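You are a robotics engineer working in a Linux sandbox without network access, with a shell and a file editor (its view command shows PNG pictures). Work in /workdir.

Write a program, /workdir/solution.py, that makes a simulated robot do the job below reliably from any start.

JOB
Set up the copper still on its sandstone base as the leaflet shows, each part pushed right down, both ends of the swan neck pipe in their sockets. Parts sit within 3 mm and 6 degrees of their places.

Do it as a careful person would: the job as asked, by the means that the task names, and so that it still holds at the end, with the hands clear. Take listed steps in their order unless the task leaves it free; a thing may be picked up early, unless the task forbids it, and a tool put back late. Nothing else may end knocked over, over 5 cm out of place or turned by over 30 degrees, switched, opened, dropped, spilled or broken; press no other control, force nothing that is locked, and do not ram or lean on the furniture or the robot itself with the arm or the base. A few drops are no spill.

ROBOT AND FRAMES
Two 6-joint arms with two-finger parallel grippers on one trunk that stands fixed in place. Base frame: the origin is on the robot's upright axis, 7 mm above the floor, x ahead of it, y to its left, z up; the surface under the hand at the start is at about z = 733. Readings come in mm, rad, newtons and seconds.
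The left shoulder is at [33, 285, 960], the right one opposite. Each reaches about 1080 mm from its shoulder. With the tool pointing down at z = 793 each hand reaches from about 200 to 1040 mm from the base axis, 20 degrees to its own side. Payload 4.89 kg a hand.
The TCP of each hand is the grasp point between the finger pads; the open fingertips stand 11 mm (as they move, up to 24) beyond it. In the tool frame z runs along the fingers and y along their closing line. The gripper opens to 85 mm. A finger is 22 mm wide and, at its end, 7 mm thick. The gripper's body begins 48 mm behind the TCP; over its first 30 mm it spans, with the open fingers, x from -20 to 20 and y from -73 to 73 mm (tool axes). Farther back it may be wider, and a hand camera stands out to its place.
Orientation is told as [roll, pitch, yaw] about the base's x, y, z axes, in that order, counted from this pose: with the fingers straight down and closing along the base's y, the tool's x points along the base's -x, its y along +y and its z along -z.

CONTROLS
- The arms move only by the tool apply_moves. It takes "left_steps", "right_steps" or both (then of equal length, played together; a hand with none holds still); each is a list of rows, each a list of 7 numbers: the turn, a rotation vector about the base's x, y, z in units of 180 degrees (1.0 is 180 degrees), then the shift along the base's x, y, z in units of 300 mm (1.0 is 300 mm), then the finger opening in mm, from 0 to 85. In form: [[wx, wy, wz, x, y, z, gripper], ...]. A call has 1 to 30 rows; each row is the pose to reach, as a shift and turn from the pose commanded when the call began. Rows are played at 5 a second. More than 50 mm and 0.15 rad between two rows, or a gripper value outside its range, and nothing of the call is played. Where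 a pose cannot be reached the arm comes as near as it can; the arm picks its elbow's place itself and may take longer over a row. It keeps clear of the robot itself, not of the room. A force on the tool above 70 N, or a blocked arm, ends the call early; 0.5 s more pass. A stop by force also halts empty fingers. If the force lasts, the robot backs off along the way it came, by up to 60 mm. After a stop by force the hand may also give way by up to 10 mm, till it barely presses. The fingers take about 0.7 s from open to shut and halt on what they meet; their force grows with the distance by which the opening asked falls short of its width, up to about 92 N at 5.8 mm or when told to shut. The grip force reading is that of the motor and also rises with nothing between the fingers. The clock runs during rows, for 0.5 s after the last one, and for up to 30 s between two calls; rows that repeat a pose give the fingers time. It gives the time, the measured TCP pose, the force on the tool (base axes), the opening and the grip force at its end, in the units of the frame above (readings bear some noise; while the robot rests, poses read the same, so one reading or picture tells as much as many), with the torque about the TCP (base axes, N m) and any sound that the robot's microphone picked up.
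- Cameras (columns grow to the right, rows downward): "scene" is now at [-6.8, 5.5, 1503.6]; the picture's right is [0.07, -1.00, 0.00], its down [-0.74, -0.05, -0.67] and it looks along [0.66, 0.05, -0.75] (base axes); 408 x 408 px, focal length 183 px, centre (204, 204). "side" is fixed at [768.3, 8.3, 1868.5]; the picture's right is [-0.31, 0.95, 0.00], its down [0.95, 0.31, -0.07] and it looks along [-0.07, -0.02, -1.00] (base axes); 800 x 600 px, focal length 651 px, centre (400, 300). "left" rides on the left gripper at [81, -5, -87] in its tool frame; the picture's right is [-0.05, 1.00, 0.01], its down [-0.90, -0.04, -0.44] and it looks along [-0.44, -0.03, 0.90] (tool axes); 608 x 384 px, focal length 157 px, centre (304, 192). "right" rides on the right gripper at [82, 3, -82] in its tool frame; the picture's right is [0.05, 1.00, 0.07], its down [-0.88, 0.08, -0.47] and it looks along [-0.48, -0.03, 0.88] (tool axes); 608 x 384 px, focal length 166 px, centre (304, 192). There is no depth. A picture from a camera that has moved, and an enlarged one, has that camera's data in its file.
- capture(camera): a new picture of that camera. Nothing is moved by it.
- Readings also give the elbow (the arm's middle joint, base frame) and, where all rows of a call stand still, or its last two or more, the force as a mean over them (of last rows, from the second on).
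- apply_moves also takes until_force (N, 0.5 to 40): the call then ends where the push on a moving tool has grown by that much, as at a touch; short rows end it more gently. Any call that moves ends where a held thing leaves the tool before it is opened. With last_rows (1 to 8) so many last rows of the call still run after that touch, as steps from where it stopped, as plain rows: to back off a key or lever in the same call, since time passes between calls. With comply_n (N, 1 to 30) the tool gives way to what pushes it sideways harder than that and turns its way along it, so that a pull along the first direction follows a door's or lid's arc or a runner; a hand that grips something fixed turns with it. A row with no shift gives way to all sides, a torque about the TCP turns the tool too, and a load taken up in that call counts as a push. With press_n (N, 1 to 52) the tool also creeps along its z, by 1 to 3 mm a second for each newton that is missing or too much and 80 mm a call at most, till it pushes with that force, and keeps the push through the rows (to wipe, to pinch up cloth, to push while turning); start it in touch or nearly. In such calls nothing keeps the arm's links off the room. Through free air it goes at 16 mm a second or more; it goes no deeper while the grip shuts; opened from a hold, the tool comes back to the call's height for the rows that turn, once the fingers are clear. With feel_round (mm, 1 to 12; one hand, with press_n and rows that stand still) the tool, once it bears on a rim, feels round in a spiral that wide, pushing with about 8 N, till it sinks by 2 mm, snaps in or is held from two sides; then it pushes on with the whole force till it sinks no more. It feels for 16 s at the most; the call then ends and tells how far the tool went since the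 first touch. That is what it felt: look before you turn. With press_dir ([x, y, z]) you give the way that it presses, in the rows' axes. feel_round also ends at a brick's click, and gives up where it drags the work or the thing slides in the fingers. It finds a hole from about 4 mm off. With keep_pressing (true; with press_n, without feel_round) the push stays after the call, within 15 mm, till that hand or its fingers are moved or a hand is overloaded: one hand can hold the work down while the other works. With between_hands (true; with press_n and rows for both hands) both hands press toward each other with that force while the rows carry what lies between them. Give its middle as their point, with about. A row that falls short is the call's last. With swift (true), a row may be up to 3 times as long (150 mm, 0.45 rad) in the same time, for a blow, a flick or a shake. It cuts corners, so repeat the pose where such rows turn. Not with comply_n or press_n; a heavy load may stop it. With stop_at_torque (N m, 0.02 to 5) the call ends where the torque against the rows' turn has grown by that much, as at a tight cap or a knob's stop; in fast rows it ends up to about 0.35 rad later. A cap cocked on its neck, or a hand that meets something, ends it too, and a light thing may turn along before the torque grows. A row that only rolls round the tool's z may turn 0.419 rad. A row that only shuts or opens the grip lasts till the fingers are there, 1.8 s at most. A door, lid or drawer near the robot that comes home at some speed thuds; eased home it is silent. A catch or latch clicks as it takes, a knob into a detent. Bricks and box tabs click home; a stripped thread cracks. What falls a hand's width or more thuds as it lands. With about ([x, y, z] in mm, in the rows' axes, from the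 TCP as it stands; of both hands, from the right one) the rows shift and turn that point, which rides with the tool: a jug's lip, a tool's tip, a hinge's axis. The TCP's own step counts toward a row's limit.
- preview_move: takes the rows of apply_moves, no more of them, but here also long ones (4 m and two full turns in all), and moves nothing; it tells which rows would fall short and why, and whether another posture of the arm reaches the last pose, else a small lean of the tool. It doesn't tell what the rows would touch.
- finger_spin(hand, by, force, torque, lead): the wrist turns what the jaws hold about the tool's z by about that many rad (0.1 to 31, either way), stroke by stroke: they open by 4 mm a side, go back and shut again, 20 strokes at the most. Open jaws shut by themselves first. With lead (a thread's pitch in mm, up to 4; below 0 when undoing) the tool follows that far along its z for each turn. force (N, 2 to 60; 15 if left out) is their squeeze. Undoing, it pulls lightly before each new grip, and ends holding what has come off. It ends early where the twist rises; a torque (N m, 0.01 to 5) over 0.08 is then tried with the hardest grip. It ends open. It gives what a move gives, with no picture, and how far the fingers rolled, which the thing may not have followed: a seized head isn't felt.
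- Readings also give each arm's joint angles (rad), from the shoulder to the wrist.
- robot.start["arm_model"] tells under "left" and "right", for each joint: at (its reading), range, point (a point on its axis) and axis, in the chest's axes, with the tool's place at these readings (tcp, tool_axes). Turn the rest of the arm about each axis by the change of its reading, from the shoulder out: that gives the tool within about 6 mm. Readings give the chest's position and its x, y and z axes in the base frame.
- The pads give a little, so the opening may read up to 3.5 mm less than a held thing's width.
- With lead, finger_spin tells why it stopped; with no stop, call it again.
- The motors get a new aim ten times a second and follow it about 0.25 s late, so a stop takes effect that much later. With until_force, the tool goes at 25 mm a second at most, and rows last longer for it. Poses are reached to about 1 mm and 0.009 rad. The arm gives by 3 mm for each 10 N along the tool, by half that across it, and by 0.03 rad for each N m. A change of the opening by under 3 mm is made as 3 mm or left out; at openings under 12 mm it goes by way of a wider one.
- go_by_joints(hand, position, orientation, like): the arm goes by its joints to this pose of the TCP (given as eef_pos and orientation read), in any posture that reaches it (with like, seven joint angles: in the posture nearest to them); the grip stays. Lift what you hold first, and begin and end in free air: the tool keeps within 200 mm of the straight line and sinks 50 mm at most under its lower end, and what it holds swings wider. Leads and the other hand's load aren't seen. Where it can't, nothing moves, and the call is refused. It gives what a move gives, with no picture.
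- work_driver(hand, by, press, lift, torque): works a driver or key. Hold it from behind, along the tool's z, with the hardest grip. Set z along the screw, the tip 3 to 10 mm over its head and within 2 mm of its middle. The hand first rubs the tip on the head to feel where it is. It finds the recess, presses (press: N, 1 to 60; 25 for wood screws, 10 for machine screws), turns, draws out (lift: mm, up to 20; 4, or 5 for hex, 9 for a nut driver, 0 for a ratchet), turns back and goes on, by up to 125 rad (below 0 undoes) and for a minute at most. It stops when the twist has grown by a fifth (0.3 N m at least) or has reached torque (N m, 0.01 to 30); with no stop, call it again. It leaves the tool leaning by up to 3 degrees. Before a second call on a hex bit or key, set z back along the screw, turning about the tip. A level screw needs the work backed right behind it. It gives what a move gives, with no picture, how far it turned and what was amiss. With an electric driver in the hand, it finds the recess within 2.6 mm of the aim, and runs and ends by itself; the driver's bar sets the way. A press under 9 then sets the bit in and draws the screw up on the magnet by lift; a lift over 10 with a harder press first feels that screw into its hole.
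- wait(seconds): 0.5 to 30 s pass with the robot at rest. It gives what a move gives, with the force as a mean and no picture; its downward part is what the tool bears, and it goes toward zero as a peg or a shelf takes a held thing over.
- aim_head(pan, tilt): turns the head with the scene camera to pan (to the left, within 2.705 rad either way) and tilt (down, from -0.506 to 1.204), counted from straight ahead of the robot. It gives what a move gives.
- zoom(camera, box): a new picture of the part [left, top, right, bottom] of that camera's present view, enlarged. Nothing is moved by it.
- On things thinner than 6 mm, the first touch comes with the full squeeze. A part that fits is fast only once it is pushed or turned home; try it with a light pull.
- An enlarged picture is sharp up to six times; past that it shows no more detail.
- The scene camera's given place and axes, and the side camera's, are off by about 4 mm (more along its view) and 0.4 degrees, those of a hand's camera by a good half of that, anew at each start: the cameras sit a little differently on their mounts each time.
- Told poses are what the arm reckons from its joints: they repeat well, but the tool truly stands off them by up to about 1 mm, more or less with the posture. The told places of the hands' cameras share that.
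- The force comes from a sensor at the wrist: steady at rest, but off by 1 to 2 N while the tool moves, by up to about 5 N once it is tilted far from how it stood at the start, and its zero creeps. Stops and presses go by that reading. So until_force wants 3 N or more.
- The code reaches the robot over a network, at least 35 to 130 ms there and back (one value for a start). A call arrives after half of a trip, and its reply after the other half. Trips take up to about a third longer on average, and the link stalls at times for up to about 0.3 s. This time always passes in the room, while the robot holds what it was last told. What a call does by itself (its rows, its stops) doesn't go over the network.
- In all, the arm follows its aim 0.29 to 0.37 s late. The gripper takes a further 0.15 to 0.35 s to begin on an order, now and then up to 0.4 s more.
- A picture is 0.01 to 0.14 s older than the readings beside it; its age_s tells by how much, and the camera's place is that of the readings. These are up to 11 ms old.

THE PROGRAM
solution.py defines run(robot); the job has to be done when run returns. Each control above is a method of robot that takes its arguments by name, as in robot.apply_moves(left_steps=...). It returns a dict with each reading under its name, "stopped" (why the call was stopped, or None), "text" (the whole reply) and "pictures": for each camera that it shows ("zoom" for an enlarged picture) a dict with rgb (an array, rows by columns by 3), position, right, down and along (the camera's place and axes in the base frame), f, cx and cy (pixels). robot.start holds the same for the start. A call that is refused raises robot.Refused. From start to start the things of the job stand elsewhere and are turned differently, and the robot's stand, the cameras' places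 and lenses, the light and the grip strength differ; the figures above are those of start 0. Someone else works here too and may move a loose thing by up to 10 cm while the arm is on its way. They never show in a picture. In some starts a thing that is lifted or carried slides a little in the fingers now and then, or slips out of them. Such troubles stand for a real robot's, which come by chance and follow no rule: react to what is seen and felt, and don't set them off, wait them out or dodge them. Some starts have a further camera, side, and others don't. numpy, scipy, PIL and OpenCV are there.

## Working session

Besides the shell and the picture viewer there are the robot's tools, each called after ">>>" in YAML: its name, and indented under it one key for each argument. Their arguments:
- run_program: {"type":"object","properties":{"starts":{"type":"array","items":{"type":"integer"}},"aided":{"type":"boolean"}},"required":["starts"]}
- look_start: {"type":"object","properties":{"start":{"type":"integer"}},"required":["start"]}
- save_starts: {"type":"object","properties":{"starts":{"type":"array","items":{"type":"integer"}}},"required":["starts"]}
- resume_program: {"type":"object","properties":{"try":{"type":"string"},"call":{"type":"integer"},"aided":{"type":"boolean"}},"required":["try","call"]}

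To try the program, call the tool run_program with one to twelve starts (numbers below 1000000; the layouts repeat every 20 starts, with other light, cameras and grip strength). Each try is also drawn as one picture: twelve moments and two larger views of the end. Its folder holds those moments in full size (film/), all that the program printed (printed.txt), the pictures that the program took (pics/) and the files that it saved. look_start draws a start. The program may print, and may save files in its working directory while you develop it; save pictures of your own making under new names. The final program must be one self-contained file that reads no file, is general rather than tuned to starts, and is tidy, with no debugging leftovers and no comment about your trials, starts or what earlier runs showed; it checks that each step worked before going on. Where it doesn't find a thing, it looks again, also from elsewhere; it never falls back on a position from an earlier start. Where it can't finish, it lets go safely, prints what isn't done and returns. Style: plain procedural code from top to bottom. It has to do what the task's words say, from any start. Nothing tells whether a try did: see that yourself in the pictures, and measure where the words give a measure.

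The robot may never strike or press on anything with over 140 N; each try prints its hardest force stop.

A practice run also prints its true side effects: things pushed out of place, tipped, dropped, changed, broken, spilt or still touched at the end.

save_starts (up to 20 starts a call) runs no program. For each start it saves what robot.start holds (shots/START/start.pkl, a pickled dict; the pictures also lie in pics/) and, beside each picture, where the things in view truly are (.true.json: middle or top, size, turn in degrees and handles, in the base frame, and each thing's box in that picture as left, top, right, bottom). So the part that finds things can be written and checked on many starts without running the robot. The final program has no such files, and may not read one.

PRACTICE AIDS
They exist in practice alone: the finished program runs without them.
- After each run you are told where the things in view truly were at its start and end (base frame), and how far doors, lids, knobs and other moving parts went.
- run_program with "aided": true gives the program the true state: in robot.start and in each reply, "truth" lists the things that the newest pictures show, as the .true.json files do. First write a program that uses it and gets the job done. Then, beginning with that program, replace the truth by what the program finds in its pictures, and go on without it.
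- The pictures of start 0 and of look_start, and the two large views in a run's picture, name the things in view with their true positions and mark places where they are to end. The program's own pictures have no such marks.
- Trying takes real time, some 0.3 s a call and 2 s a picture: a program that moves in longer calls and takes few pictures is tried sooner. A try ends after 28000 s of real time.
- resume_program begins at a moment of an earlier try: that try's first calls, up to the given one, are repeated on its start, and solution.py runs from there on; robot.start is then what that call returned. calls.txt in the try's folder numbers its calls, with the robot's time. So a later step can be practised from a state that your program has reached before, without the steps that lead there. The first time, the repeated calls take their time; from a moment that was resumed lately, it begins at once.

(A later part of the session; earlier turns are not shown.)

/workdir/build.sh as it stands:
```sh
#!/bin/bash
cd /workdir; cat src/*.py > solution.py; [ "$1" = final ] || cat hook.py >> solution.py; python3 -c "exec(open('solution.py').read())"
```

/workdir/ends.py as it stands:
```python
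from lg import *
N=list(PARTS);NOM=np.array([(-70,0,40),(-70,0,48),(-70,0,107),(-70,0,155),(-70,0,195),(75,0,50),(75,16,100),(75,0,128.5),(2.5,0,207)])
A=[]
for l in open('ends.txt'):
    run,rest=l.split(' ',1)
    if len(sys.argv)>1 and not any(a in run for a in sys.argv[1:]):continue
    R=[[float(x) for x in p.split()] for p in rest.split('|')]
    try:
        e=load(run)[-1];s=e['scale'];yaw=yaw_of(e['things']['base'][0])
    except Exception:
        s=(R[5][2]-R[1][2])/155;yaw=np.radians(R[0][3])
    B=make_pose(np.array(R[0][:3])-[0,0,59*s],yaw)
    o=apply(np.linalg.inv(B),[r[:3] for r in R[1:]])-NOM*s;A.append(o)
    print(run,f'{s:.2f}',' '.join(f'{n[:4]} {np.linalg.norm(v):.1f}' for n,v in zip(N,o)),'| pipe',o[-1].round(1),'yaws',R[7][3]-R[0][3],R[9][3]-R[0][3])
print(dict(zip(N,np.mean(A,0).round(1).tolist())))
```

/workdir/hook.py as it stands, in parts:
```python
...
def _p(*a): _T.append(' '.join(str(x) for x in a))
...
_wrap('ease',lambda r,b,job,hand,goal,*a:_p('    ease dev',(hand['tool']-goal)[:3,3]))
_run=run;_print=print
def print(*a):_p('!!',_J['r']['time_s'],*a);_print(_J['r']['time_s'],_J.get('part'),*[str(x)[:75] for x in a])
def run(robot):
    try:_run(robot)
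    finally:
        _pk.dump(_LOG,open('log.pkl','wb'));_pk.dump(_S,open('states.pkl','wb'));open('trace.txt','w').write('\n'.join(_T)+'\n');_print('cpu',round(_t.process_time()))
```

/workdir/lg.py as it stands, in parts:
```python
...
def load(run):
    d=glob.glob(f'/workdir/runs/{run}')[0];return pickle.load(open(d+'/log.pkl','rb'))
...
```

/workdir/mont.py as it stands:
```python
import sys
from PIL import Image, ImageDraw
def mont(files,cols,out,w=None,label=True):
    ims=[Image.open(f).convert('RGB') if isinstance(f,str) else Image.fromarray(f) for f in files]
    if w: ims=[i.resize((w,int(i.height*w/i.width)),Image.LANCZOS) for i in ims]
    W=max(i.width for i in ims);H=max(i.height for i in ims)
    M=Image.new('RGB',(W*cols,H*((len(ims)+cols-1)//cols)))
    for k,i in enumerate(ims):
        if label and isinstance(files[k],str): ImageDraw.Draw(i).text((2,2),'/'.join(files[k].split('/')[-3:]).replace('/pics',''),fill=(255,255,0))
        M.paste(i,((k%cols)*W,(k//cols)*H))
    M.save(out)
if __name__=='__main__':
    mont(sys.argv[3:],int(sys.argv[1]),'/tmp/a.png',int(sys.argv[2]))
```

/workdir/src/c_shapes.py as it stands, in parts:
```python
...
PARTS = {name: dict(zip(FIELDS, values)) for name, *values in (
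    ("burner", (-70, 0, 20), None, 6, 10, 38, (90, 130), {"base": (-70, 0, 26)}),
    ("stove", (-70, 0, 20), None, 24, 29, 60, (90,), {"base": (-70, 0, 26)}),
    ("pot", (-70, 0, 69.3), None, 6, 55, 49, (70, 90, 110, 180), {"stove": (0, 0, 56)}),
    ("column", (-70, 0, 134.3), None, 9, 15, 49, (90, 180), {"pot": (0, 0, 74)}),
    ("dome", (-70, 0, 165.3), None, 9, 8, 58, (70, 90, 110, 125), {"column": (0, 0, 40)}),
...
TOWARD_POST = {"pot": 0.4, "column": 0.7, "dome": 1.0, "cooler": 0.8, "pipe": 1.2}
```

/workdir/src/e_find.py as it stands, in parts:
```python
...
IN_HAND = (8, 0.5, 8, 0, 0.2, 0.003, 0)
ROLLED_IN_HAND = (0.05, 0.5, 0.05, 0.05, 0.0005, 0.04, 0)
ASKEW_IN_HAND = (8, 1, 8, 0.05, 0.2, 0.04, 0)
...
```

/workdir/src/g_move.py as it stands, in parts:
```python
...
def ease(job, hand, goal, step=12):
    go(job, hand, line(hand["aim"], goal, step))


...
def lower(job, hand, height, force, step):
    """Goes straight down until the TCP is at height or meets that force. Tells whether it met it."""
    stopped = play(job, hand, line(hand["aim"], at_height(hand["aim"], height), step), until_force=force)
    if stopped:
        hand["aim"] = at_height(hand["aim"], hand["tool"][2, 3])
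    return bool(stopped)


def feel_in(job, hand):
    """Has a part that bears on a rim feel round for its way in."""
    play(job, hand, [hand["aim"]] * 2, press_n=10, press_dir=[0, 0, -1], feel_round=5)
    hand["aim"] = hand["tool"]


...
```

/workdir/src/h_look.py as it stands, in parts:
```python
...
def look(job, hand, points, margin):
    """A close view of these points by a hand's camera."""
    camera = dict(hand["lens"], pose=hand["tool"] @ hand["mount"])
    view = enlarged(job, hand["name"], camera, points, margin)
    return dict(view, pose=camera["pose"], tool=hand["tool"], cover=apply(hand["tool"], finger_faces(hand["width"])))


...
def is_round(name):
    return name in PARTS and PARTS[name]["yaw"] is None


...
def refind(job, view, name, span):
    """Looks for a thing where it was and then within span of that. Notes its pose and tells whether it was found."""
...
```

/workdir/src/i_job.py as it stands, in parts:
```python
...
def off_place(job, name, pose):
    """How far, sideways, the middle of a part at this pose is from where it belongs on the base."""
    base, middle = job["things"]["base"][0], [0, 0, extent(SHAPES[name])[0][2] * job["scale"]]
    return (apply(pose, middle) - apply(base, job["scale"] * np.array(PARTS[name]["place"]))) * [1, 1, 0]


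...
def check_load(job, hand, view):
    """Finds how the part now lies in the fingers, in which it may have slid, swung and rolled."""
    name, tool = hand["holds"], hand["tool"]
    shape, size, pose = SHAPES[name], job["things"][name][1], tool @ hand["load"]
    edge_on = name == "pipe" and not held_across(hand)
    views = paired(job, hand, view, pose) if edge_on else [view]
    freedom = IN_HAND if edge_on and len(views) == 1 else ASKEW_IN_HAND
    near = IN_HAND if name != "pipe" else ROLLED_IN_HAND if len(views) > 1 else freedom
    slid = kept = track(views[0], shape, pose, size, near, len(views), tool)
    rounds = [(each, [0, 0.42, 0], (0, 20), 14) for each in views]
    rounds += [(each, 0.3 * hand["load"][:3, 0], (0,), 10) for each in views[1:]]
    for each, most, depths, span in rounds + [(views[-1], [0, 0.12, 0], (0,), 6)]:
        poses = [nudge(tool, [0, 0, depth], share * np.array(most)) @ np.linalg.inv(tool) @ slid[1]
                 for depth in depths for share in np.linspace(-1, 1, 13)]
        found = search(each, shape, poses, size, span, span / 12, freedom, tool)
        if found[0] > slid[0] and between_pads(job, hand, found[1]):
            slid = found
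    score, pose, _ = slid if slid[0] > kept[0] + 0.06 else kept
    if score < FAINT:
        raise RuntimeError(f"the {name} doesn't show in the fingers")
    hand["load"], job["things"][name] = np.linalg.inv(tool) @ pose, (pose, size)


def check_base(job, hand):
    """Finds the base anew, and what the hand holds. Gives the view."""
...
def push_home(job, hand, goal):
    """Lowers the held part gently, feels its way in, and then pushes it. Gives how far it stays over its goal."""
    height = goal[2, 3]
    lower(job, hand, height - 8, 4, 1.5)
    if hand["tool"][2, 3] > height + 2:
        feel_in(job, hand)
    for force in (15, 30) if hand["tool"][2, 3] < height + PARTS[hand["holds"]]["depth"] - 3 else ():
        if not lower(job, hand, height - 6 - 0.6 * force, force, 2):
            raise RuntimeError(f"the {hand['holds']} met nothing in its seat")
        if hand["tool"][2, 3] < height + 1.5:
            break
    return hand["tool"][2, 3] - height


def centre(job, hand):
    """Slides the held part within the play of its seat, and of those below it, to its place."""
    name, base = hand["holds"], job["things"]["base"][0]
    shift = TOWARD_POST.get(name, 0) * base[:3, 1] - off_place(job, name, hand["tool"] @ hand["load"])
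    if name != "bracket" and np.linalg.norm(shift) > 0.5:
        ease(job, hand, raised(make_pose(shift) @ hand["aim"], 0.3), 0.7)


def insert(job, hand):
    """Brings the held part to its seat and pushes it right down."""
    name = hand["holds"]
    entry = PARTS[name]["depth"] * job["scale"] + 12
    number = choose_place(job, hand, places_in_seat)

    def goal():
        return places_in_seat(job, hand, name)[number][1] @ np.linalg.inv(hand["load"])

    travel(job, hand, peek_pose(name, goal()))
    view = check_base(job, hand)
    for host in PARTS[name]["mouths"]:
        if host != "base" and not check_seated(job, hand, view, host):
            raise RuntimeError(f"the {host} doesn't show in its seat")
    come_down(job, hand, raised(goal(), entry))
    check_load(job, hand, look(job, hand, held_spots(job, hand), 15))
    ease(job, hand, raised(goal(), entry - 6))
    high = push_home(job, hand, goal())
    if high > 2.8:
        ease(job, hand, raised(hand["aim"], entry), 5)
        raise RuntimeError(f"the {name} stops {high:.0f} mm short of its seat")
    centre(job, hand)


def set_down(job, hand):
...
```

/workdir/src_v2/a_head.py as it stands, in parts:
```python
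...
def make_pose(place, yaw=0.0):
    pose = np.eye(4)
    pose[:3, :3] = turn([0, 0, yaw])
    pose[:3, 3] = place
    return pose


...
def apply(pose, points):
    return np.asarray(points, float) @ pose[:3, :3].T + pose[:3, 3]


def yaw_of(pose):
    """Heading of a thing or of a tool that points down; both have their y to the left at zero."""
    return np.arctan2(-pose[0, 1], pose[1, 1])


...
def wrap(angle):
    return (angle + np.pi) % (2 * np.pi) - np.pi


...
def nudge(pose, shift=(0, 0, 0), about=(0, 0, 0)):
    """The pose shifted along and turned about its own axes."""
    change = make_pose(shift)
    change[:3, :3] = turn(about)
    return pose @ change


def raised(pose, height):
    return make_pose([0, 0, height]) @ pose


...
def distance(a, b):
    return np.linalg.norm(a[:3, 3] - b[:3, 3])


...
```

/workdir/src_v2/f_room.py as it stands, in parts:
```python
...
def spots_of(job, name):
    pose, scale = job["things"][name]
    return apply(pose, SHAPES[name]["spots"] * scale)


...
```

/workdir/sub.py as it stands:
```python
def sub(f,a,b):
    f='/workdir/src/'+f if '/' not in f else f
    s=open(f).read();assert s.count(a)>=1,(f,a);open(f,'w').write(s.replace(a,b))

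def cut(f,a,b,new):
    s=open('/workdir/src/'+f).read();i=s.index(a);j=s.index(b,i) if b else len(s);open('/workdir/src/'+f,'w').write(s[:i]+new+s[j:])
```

View /tmp/a.png

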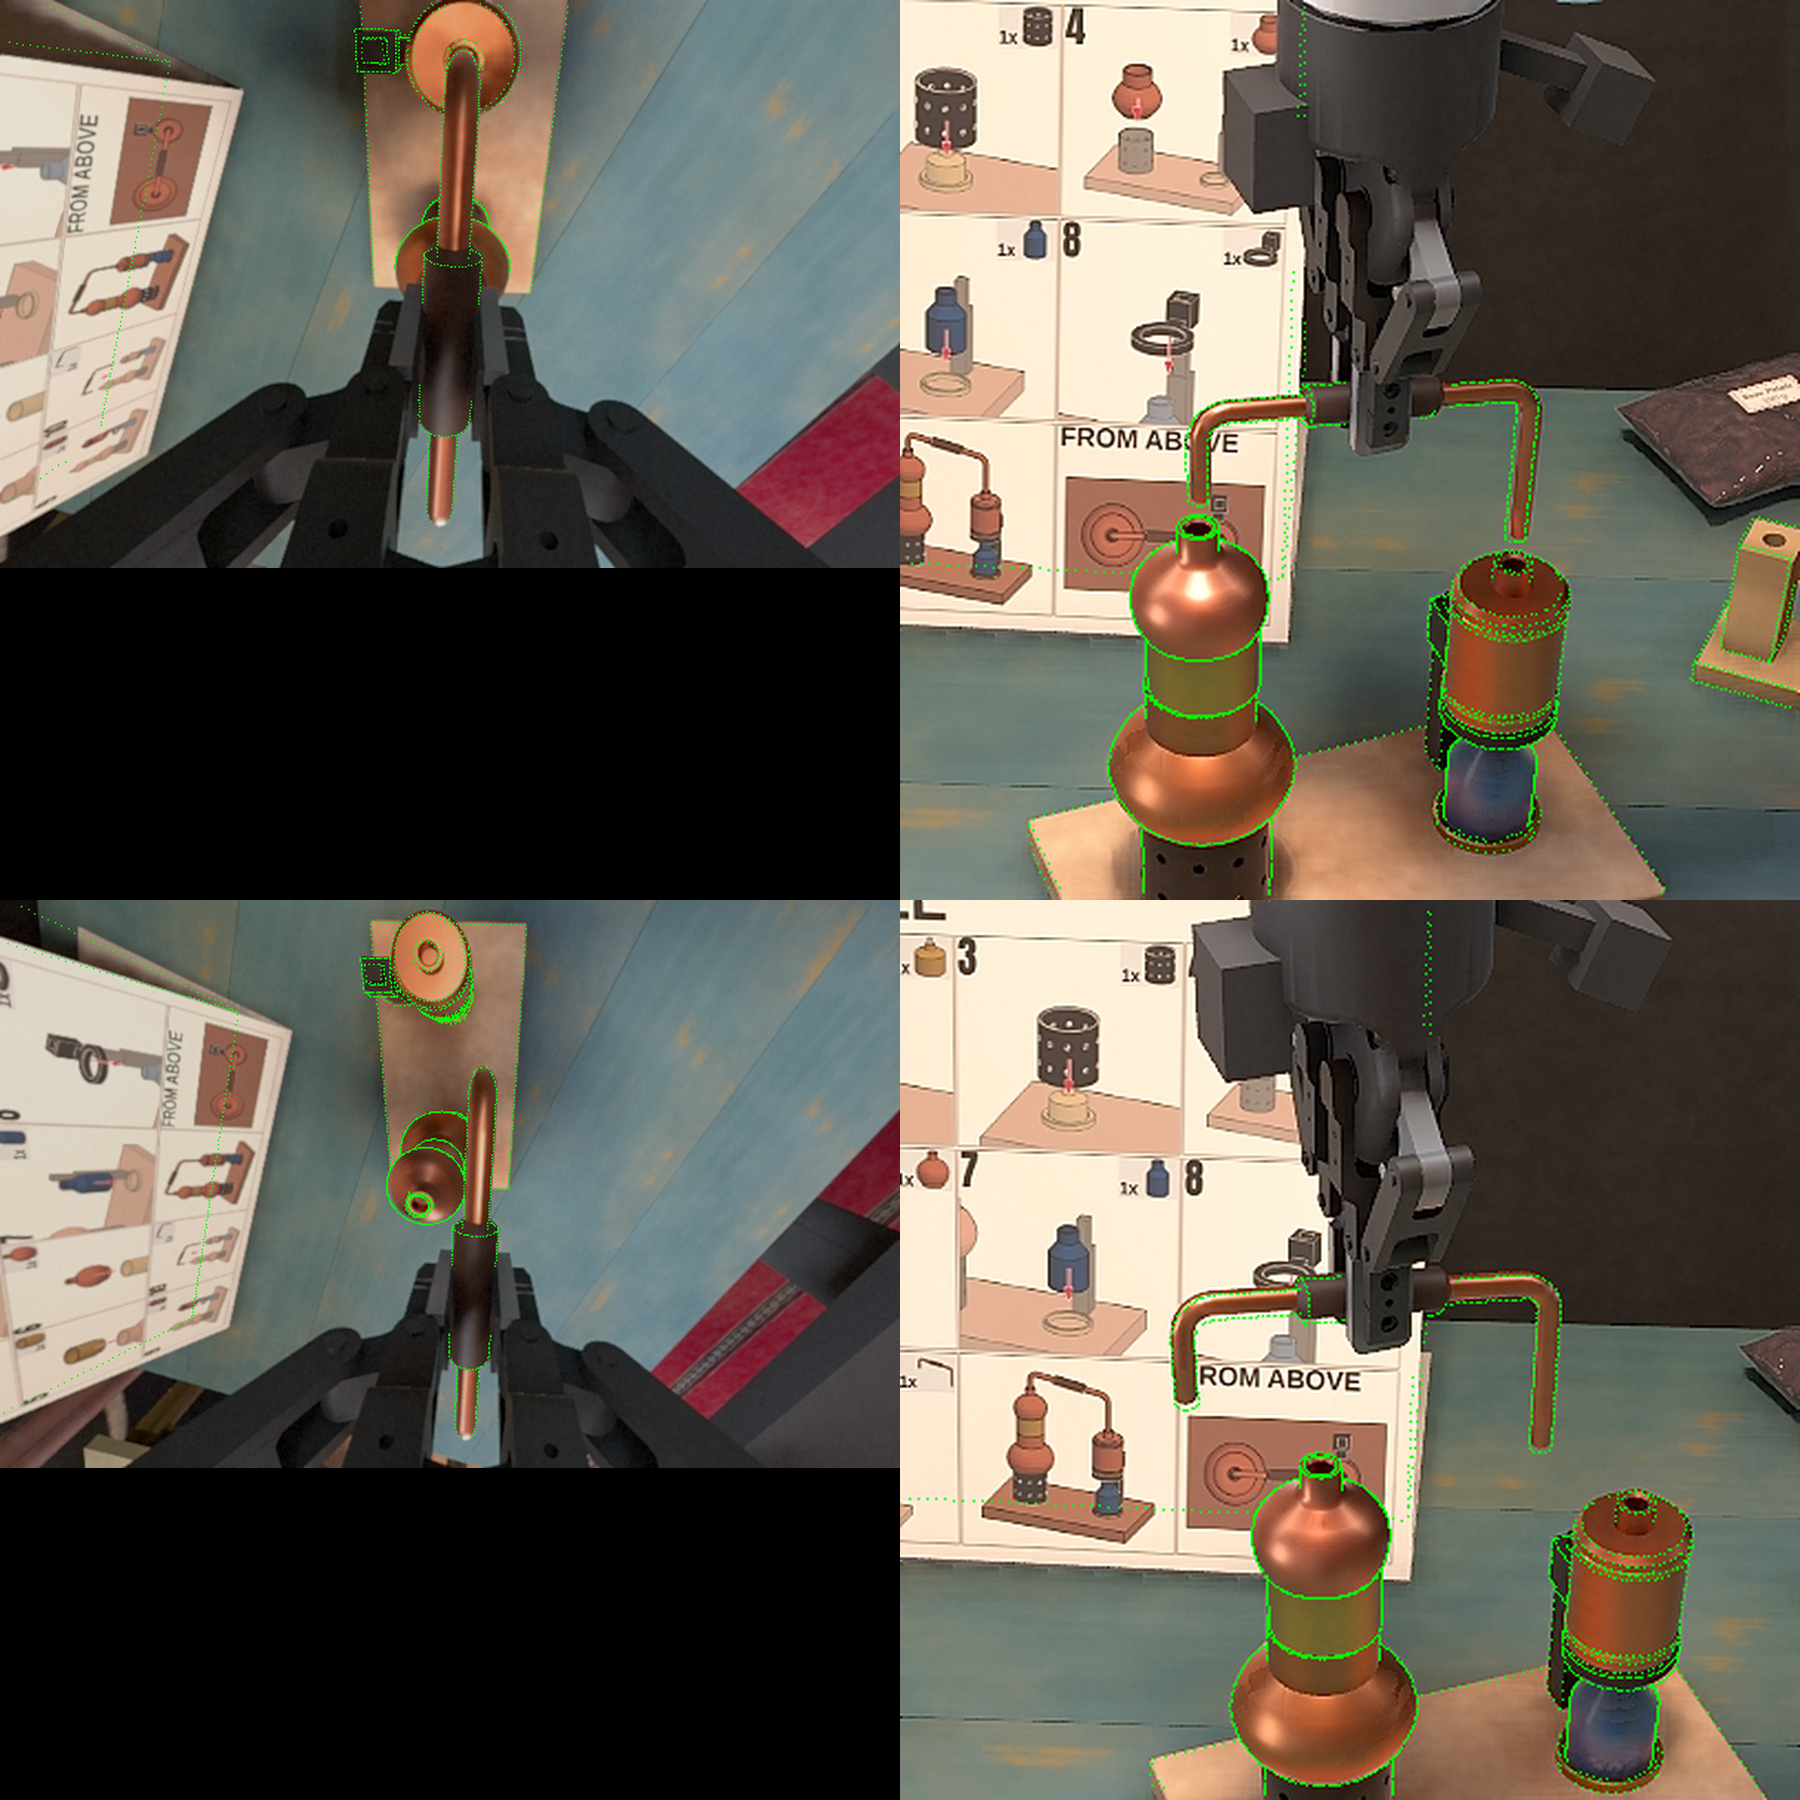

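```bash
cd /workdir && for r in 144 153 158 159; do echo == $r; grep -B5 -A5 "FEEL" runs/020_start$r/trace.txt | cut -c1-170; done
```

```text
== 144
    load change [ 0.7 -0.1 -1. ] [ 0.   0.5 -0. ] w 20.8
    ease dev [ 0.3  0.5 -0.3]
    lower 4 True z 878.6 dev [0.3 0.3 0. ] [0.0, 0.2, 0.6]
247.9 STOP stopped in row 2 (right hand): it sank and bears again, or is held from two side [(array([ 439.8,  559.8, 1120.4]), 59.5, None), (array([748.8,  44.5, 850.7]),
247.9 EXTRA {'the right tool went since the first touch': [0.5, -1.4, -28.2]}
    FEEL [  0.4  -1.5 -27.9]
    lower 15 True z 850.7 dev [0.1 0.1 0. ] [0.0, -0.3, 1.1]
    HIGH bracket 0.1 249.8
    CENTRE [0. 0. 0.] [0. 0. 0.]
    44 check_seated T bracket 0.80 [0.  0.3 0.1] 1.000
    44 check_seated bracket 0.80 [ 0.9 -0.6  0.1] 1.000
== 153
    54 check_load pipe 0.75 [ 1.4  0.2 -1.2] 1.000
    load change [-0.   1.2  0. ] [-0.7  0.   0.1] w 16.0
    ease dev [-0.  -0.  -0.2]
    lower 4 True z 1001.5 dev [-0.2  0.2  0. ] [1.2, 0.6, -0.6]
344.1 EXTRA {'the right tool went since the first touch': [-4.1, 2.7, 0.2]}
    FEEL [-3.7  2.8 -7.7]
    lower 15 True z 993.8 dev [0.1 0.2 0. ] [2.8, -0.3, 1.2]
    HIGH pipe 0.2 345.9
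    ease dev [-1.4  2.  -0.4]
    CENTRE [-1.2  3.  -0.1] [-1.9  1.5 -1.3]
    55 align_head cooler 0.89 [-2.1  0.7  0. ] 1.000
== 158
    22 check_load pot 0.93 [ 0.1 -0.4 -0.1] 1.000
    load change [ 0.1  0.  -0.1] [ 0. -0.  0.] w 48.3
    ease dev [0.5 0.1 0.6]
    lower 4 True z 893.2 dev [-0.1  0.1  0. ] [-0.2, -0.5, -0.2]
145.3 EXTRA {'the left tool went since the first touch': [-5.6, 1.1, 0.3]}
    FEEL [-5.   0.9 -4.1]
    lower 15 True z 888.8 dev [ 0.9 -0.4  0. ] [0.5, -0.5, 1.1]
    HIGH pot 0.6 147.0
    ease dev [ 0.3 -0.1 -0.2]
    CENTRE [-0.8  3.2  0.1] [-1.6  0.6 -1.4]
    23 check_seated T pot 0.90 [-0.7  0.4  0.6] 1.000
== 159
    45 check_load bracket 0.87 [-0.1  0.1 -0.9] 1.007
    load change [ 0.1 -0.1 -0.1] [-0.  0.  0.] w 22.9
    ease dev [ 0.2 -0.2  0. ]
    lower 4 True z 889.7 dev [-0.5 -0.5  0. ] [-0.4, -0.8, -1.4]
269.6 EXTRA {'the left tool went since the first touch': [1.9, 5.2, -0.1]}
    FEEL [  2.4   5.4 -25.5]
    lower 15 True z 864.4 dev [ 0.4 -0.6  0. ] [-0.4, -0.3, -0.1]
    HIGH bracket -0.2 271.4
    CENTRE [0. 0. 0.] [0. 0. 0.]
    46 check_seated T bracket 0.90 [-0.2  0.5  0.2] 1.000
    46 check_seated bracket 0.90 [2.3 4.8 0.2] 1.000
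```

```bash
cd /workdir && python3 ends.py; cat sub.py; cat dev.py | head -40
```

```text
016_start140 0.98 burn 1.3 stov 1.3 pot 2.0 colu 2.1 dome 2.5 flas 0.9 brac 0.4 cool 2.0 pipe 3.1 | pipe [ 1.  -2.9  0.5] yaws 0.0 -1.0
016_start142 1.07 burn 1.9 stov 0.8 pot 2.1 colu 2.2 dome 2.0 flas 0.8 brac 1.0 cool 1.2 pipe 2.1 | pipe [-1.2 -1.7  0.3] yaws 0.0 -1.0
016_start143 1.06 burn 0.3 stov 0.5 pot 1.0 colu 1.5 dome 1.4 flas 1.3 brac 1.4 cool 1.1 pipe 3.0 | pipe [-0.4 -2.8  1.1] yaws 0.0 -1.0
016_start145 0.96 burn 0.5 stov 0.7 pot 1.3 colu 1.3 dome 1.4 flas 0.6 brac 1.4 cool 2.1 pipe 2.4 | pipe [-0.7 -2.3  0.2] yaws 0.0 -1.0
016_start146 1.07 burn 0.4 stov 0.8 pot 1.2 colu 0.6 dome 0.9 flas 1.7 brac 0.6 cool 1.6 pipe 2.5 | pipe [ 0.  -2.4  0.8] yaws 0.0 -1.0
016_start147 1.04 burn 1.1 stov 0.6 pot 1.1 colu 1.4 dome 1.2 flas 1.0 brac 0.8 cool 2.3 pipe 3.0 | pipe [ 0.5 -2.9  0.5] yaws 0.0 -2.0
016_start148 1.04 burn 1.9 stov 1.2 pot 1.4 colu 2.3 dome 2.1 flas 0.9 brac 0.9 cool 2.3 pipe 2.8 | pipe [ 0.7 -2.7  0.4] yaws 0.0 -1.0
016_start149 0.99 burn 0.9 stov 0.2 pot 1.0 colu 1.3 dome 0.6 flas 0.5 brac 0.9 cool 2.1 pipe 2.8 | pipe [-0.9 -2.6  0.5] yaws 0.0 -2.0
{'burner': [-0.0, -0.5, -0.1], 'stove': [0.1, -0.3, -0.1], 'pot': [-0.1, -0.3, -0.9], 'column': [0.0, -0.6, -0.9], 'dome': [-0.0, -0.8, -0.9], 'flask': [0.0, -0.3, -0.0], 'bracket': [-0.1, -0.0, -0.6], 'cooler': [0.1, -1.4, -1.0], 'pipe': [-0.1, -2.5, 0.5]}
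def sub(f,a,b):
    f='/workdir/src/'+f if '/' not in f else f
    s=open(f).read();assert s.count(a)>=1,(f,a);open(f,'w').write(s.replace(a,b))

def cut(f,a,b,new):
    s=open('/workdir/src/'+f).read();i=s.index(a);j=s.index(b,i) if b else len(s);open('/workdir/src/'+f,'w').write(s[:i]+new+s[j:])
import os,pickle,glob,json,sys,time
import numpy as np,cv2
from mont import mont
def load_src(g,names=None):
    for f in sorted(glob.glob('/workdir/src/*.py')):
        if names is None or f.split('/')[-1][0] in names: exec(compile(open(f).read(),f,'exec'),g)
load_src(globals())
def view_of(p):
    v=make_view(p);v['tag']=p.get('tag')
    if 'hand' in p:
        T=np.eye(4);T[:3,3],T[:3,:3]=p['poses'][p['hand']];v['tool']=T;v['hand']=p['hand'];v['width']=p['widths'][p['hand']]
    return v
def draw(view,items,k=1,gamma=0.7,n=900):
    im=(255*(view['rgb']/255.)**gamma).astype(np.uint8)
    im=cv2.resize(im,None,fx=k,fy=k,interpolation=cv2.INTER_CUBIC)
    for shape,pose,s in items:
        _,px,_=outline_in_view(view,shape,pose,s,n)
        for q in (px+0.5)*k-0.5: im[int(round(q[1])),int(round(q[0]))]=(0,255,0)
    return im
```

```bash
cd /workdir && f=$(ls shots/0/pics/*scene*.true.json | head -1); python3 -c "
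import json,sys
d=json.load(open('$f'));print(json.dumps(d)[:1500])"; cat cmp.py | head -30; cat ex8.py
```

```text
{"time_s": 0.0, "things": [{"name": "sandstone still base", "centre": [615.0, 51.0, 791.0], "size": [266.0, 148.0, 116.0], "yaw": 13.0, "tilt": 0, "foot_top_z": [733.0, 849.0], "box": [189, 186, 224, 233]}, {"name": "brass spirit burner", "centre": [683.0, 312.0, 753.0], "size": [37.0, 37.0, 39.0], "yaw": -31.0, "tilt": 0, "foot_top_z": [733.0, 772.0], "box": [156, 194, 163, 201]}, {"name": "iron stove drum", "centre": [677.0, -326.0, 761.0], "size": [59.0, 59.0, 55.0], "yaw": 131.0, "tilt": 0, "foot_top_z": [733.0, 788.0], "box": [268, 196, 282, 210]}, {"name": "copper still pot", "centre": [496.0, 308.0, 769.0], "size": [83.0, 83.0, 73.0], "yaw": -66.0, "tilt": 0, "foot_top_z": [733.0, 806.0], "box": [143, 213, 160, 231]}, {"name": "brass herb column", "centre": [837.0, 294.0, 753.0], "size": [48.0, 48.0, 39.0], "yaw": 11.0, "tilt": 0, "foot_top_z": [733.0, 772.0], "box": [164, 176, 172, 183]}, {"name": "copper onion dome", "centre": [752.0, -299.0, 762.0], "size": [57.0, 57.0, 57.0], "yaw": -13.0, "tilt": 0, "foot_top_z": [733.0, 790.0], "box": [262, 188, 272, 199]}, {"name": "blue scent flask", "centre": [845.0, 122.0, 763.0], "size": [41.0, 41.0, 59.0], "yaw": 152.0, "tilt": 0, "foot_top_z": [733.0, 792.0], "box": [192, 173, 199, 184]}, {"name": "iron ring bracket", "centre": [670.0, -196.0, 745.0], "size": [53.0, 85.0, 24.0], "yaw": 115.0, "tilt": 0, "foot_top_z": [733.0, 757.0], "box": [243, 200, 256, 212]}, {"name": "copper cooler drum", "centre": [841.0, -130.0, 776.
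from lg import *
N=list(PARTS);NOM=np.array([(-70,0,40),(-70,0,48),(-70,0,107),(-70,0,155),(-70,0,195),(75,0,50),(75,16,100),(75,0,128.5),(2.5,0,207)])
np.set_printoptions(precision=1)
for l in open('ends.txt'):
    run,rest=l.split(' ',1)
    if len(sys.argv)>1 and not any(a in run for a in sys.argv[1:]):continue
    R=[[float(x) for x in p.split()] for p in rest.split('|')]
    L=load(run);e=L[-1];s=e['scale'];B=e['things']['base'][0]
    Bt=make_pose(np.array(R[0][:3])-[0,0,59*s],yaw_of(B))
    o=apply(np.linalg.inv(Bt),[r[:3] for r in R[1:]])-NOM*s
    print(run,'base err',(B-Bt)[:2,3])
    for i,n in enumerate(N):
        if n in('burner','flask','bracket','stove'):continue
        seq=[]
        for x in L:
            if n in x['things'] and x.get('holds')!=n:
                m=apply(np.linalg.inv(x['things']['base'][0]),middle_of(J(x),n))-NOM[i]*s
                if np.linalg.norm(m)<8 and (not seq or np.linalg.norm(seq[-1]-m[:2])>0.05):seq.append(m[:2])
        print('   ',n.ljust(7),'true',o[i,:2],' seen',*seq)

def _run(robot):
    global places_in_seat
    job=_restore(robot,RUN,NAME);name=NAME;old=places_in_seat
    for dy,roll in TESTS:
        places_in_seat=lambda job,hand,name:[(0,nudge(nudge(old(job,hand,name)[0][1],[0,dy,32*job['scale']],-np.radians(roll)*np.array([0.94,0,-0.34])),[0,0,-32*job['scale']]))]
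        job['seated'].discard(name)
        try:install(job,name)
        except RuntimeError as e:print('Trouble',e)
        make_way(job,None)
        T=robot.capture(camera='scene')['truth'];Bi=np.linalg.inv(job['things']['base'][0])
        _print(dy,roll,[(t['name'].split()[-1],(apply(Bi,t['centre'])[:2]).round(1).tolist(),t['tilt'],round(t['yaw']-np.degrees(yaw_of(job['things']['base'][0])),1) if 'pipe' in t['name'] else '') for t in T if any(w in t['name'] for w in('pipe','dome','cooler','base','bracket')) and 'holder' not in t['name']])
        job['things'][name]=(seat_of(job,name),job['scale'])
```

```bash
cd /workdir && cp -r src src_v3 && python3 - <<'E'
from sub import *
sub('i_job.py','''    lower(job, hand, height - 8, 4, 1.5)
    if hand["tool"][2, 3] > height + 2:
        feel_in(job, hand)
''','''    for force in (4, 6, 9):
        lower(job, hand, height - 4 - force, force, 1.5)
        if hand["tool"][2, 3] < height + 2:
            break
    else:
        feel_in(job, hand)
''')
cut('i_job.py','def centre(job, hand):','def insert(job','''def centre(job, hand):
    """Slides the held part within the play of its seat, and of those below it, to its place."""
    name, base, pose = hand["holds"], job["things"]["base"][0], hand["tool"] @ hand["load"]
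    shift = TOWARD_POST.get(name, 0) * base[:3, 1] - off_place(job, name, pose)
    twist = wrap(yaw_of(base) - yaw_of(pose)) * (name == "pipe")
    goal = make_pose(shift) @ nudge(pose, about=[0, 0, twist]) @ np.linalg.inv(pose) @ hand["aim"]
    if name == "pipe" or (is_round(name) and np.linalg.norm(shift) > 0.5):
        ease(job, hand, raised(goal, 0.3), 0.7)


''')
sub('i_job.py','''        raise RuntimeError(f"the {name} stops {high:.0f} mm short of its seat")
''','''        raise RuntimeError(f"the {name} stops {high:.0f} mm short of its seat")
    if distance(hand["tool"], goal()) > 3:
        check_base(job, hand)
''')
sub('i_job.py','''    near = IN_HAND if name != "pipe" else ROLLED_IN_HAND if len(views) > 1 else freedom''','''    near = IN_HAND if name != "pipe" else FAST_IN_HAND if len(views) > 1 else freedom''')
sub('i_job.py','slid if slid[0] > kept[0] + 0.06 else kept','slid if slid[0] > kept[0] + 0.06 / max(hand["misses"], 1) else kept')
sub('e_find.py','ROLLED_IN_HAND = (0.05, 0.5, 0.05, 0.05, 0.0005, 0.04, 0)','FAST_IN_HAND = (0.05, 0.5, 0.05, 0.0005, 0.0005, 0.003, 0)')
s=open('hook.py').read()
s=s.replace('''    try:_run(robot)
''','''    try:
        _run(robot)
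        if 'truth' in robot.start:_ends(robot)
''').replace('_run=run;','''def _ends(robot):
    job=_J['job'];T={t['name']:t for t in robot.capture(camera='scene')['truth']};s=job['scale'];B=job['things']['base'][0]
    get=lambda w:[t for n,t in T.items() if w in n and 'holder' not in n]
    b=get('base')[0];yaw=yaw_of(B);dy=wrap(np.radians(b['yaw'])-yaw);yaw+=dy-np.clip(dy,-.009,.009)
    c=np.array(b['centre'])-[0,0,59*s];c=c+np.clip(B[:3,3]-c,-.3,.3);Bi=np.linalg.inv(make_pose(c,yaw));out=[]
    for n,nom in zip(PARTS,[(-70,0,40),(-70,0,48),(-70,0,106.2),(-70,0,154.2),(-70,0,194.2),(75,0,50),(75,16,99.5),(75,0,127.7),(2.5,0,207.3)]):
        for t in get(n)[:1]:
            o=apply(Bi,t['centre'])-np.array(nom)*s;out.append(f"{n[:4]} {np.linalg.norm(o):.1f}/{t['tilt']:.0f}");_p('END',n,*o.round(2),t['tilt'],t['yaw']-b['yaw'])
    _print('ENDS',*out)
_run=run;''')
open('hook.py','w').write(s)
E
./build.sh && grep -n "def check_base" -A12 src/i_job.py
```

```text
271:def check_base(job, hand):
272-    """Finds the base anew, and what the hand holds. Gives the view."""
273-    points = np.r_[spots_of(job, "base"), held_spots(job, hand)] if hand["holds"] else spots_of(job, "base")
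274-    for margin, span in ((20, 0), (130, 150)):
275-        view = look(job, hand, points, margin)
276-        if hand["holds"]:
277-            check_load(job, hand, view)
278-        if refind(job, view, "base", span):
279-            return view
280-    raise RuntimeError("the base is not where it was")
281-
282-
283-def check_seated(job, hand, view, name):
```

```bash
cd /workdir && python3 - <<'E'
from sub import *
sub('i_job.py','''    if distance(hand["tool"], goal()) > 3:
        check_base(job, hand)
''','''    if distance(hand["tool"], goal()) > 2.5:
        refind(job, look(job, hand, spots_of(job, "base"), 20), "base", 0)
''')
E
./build.sh
```

```text
(no output)
```

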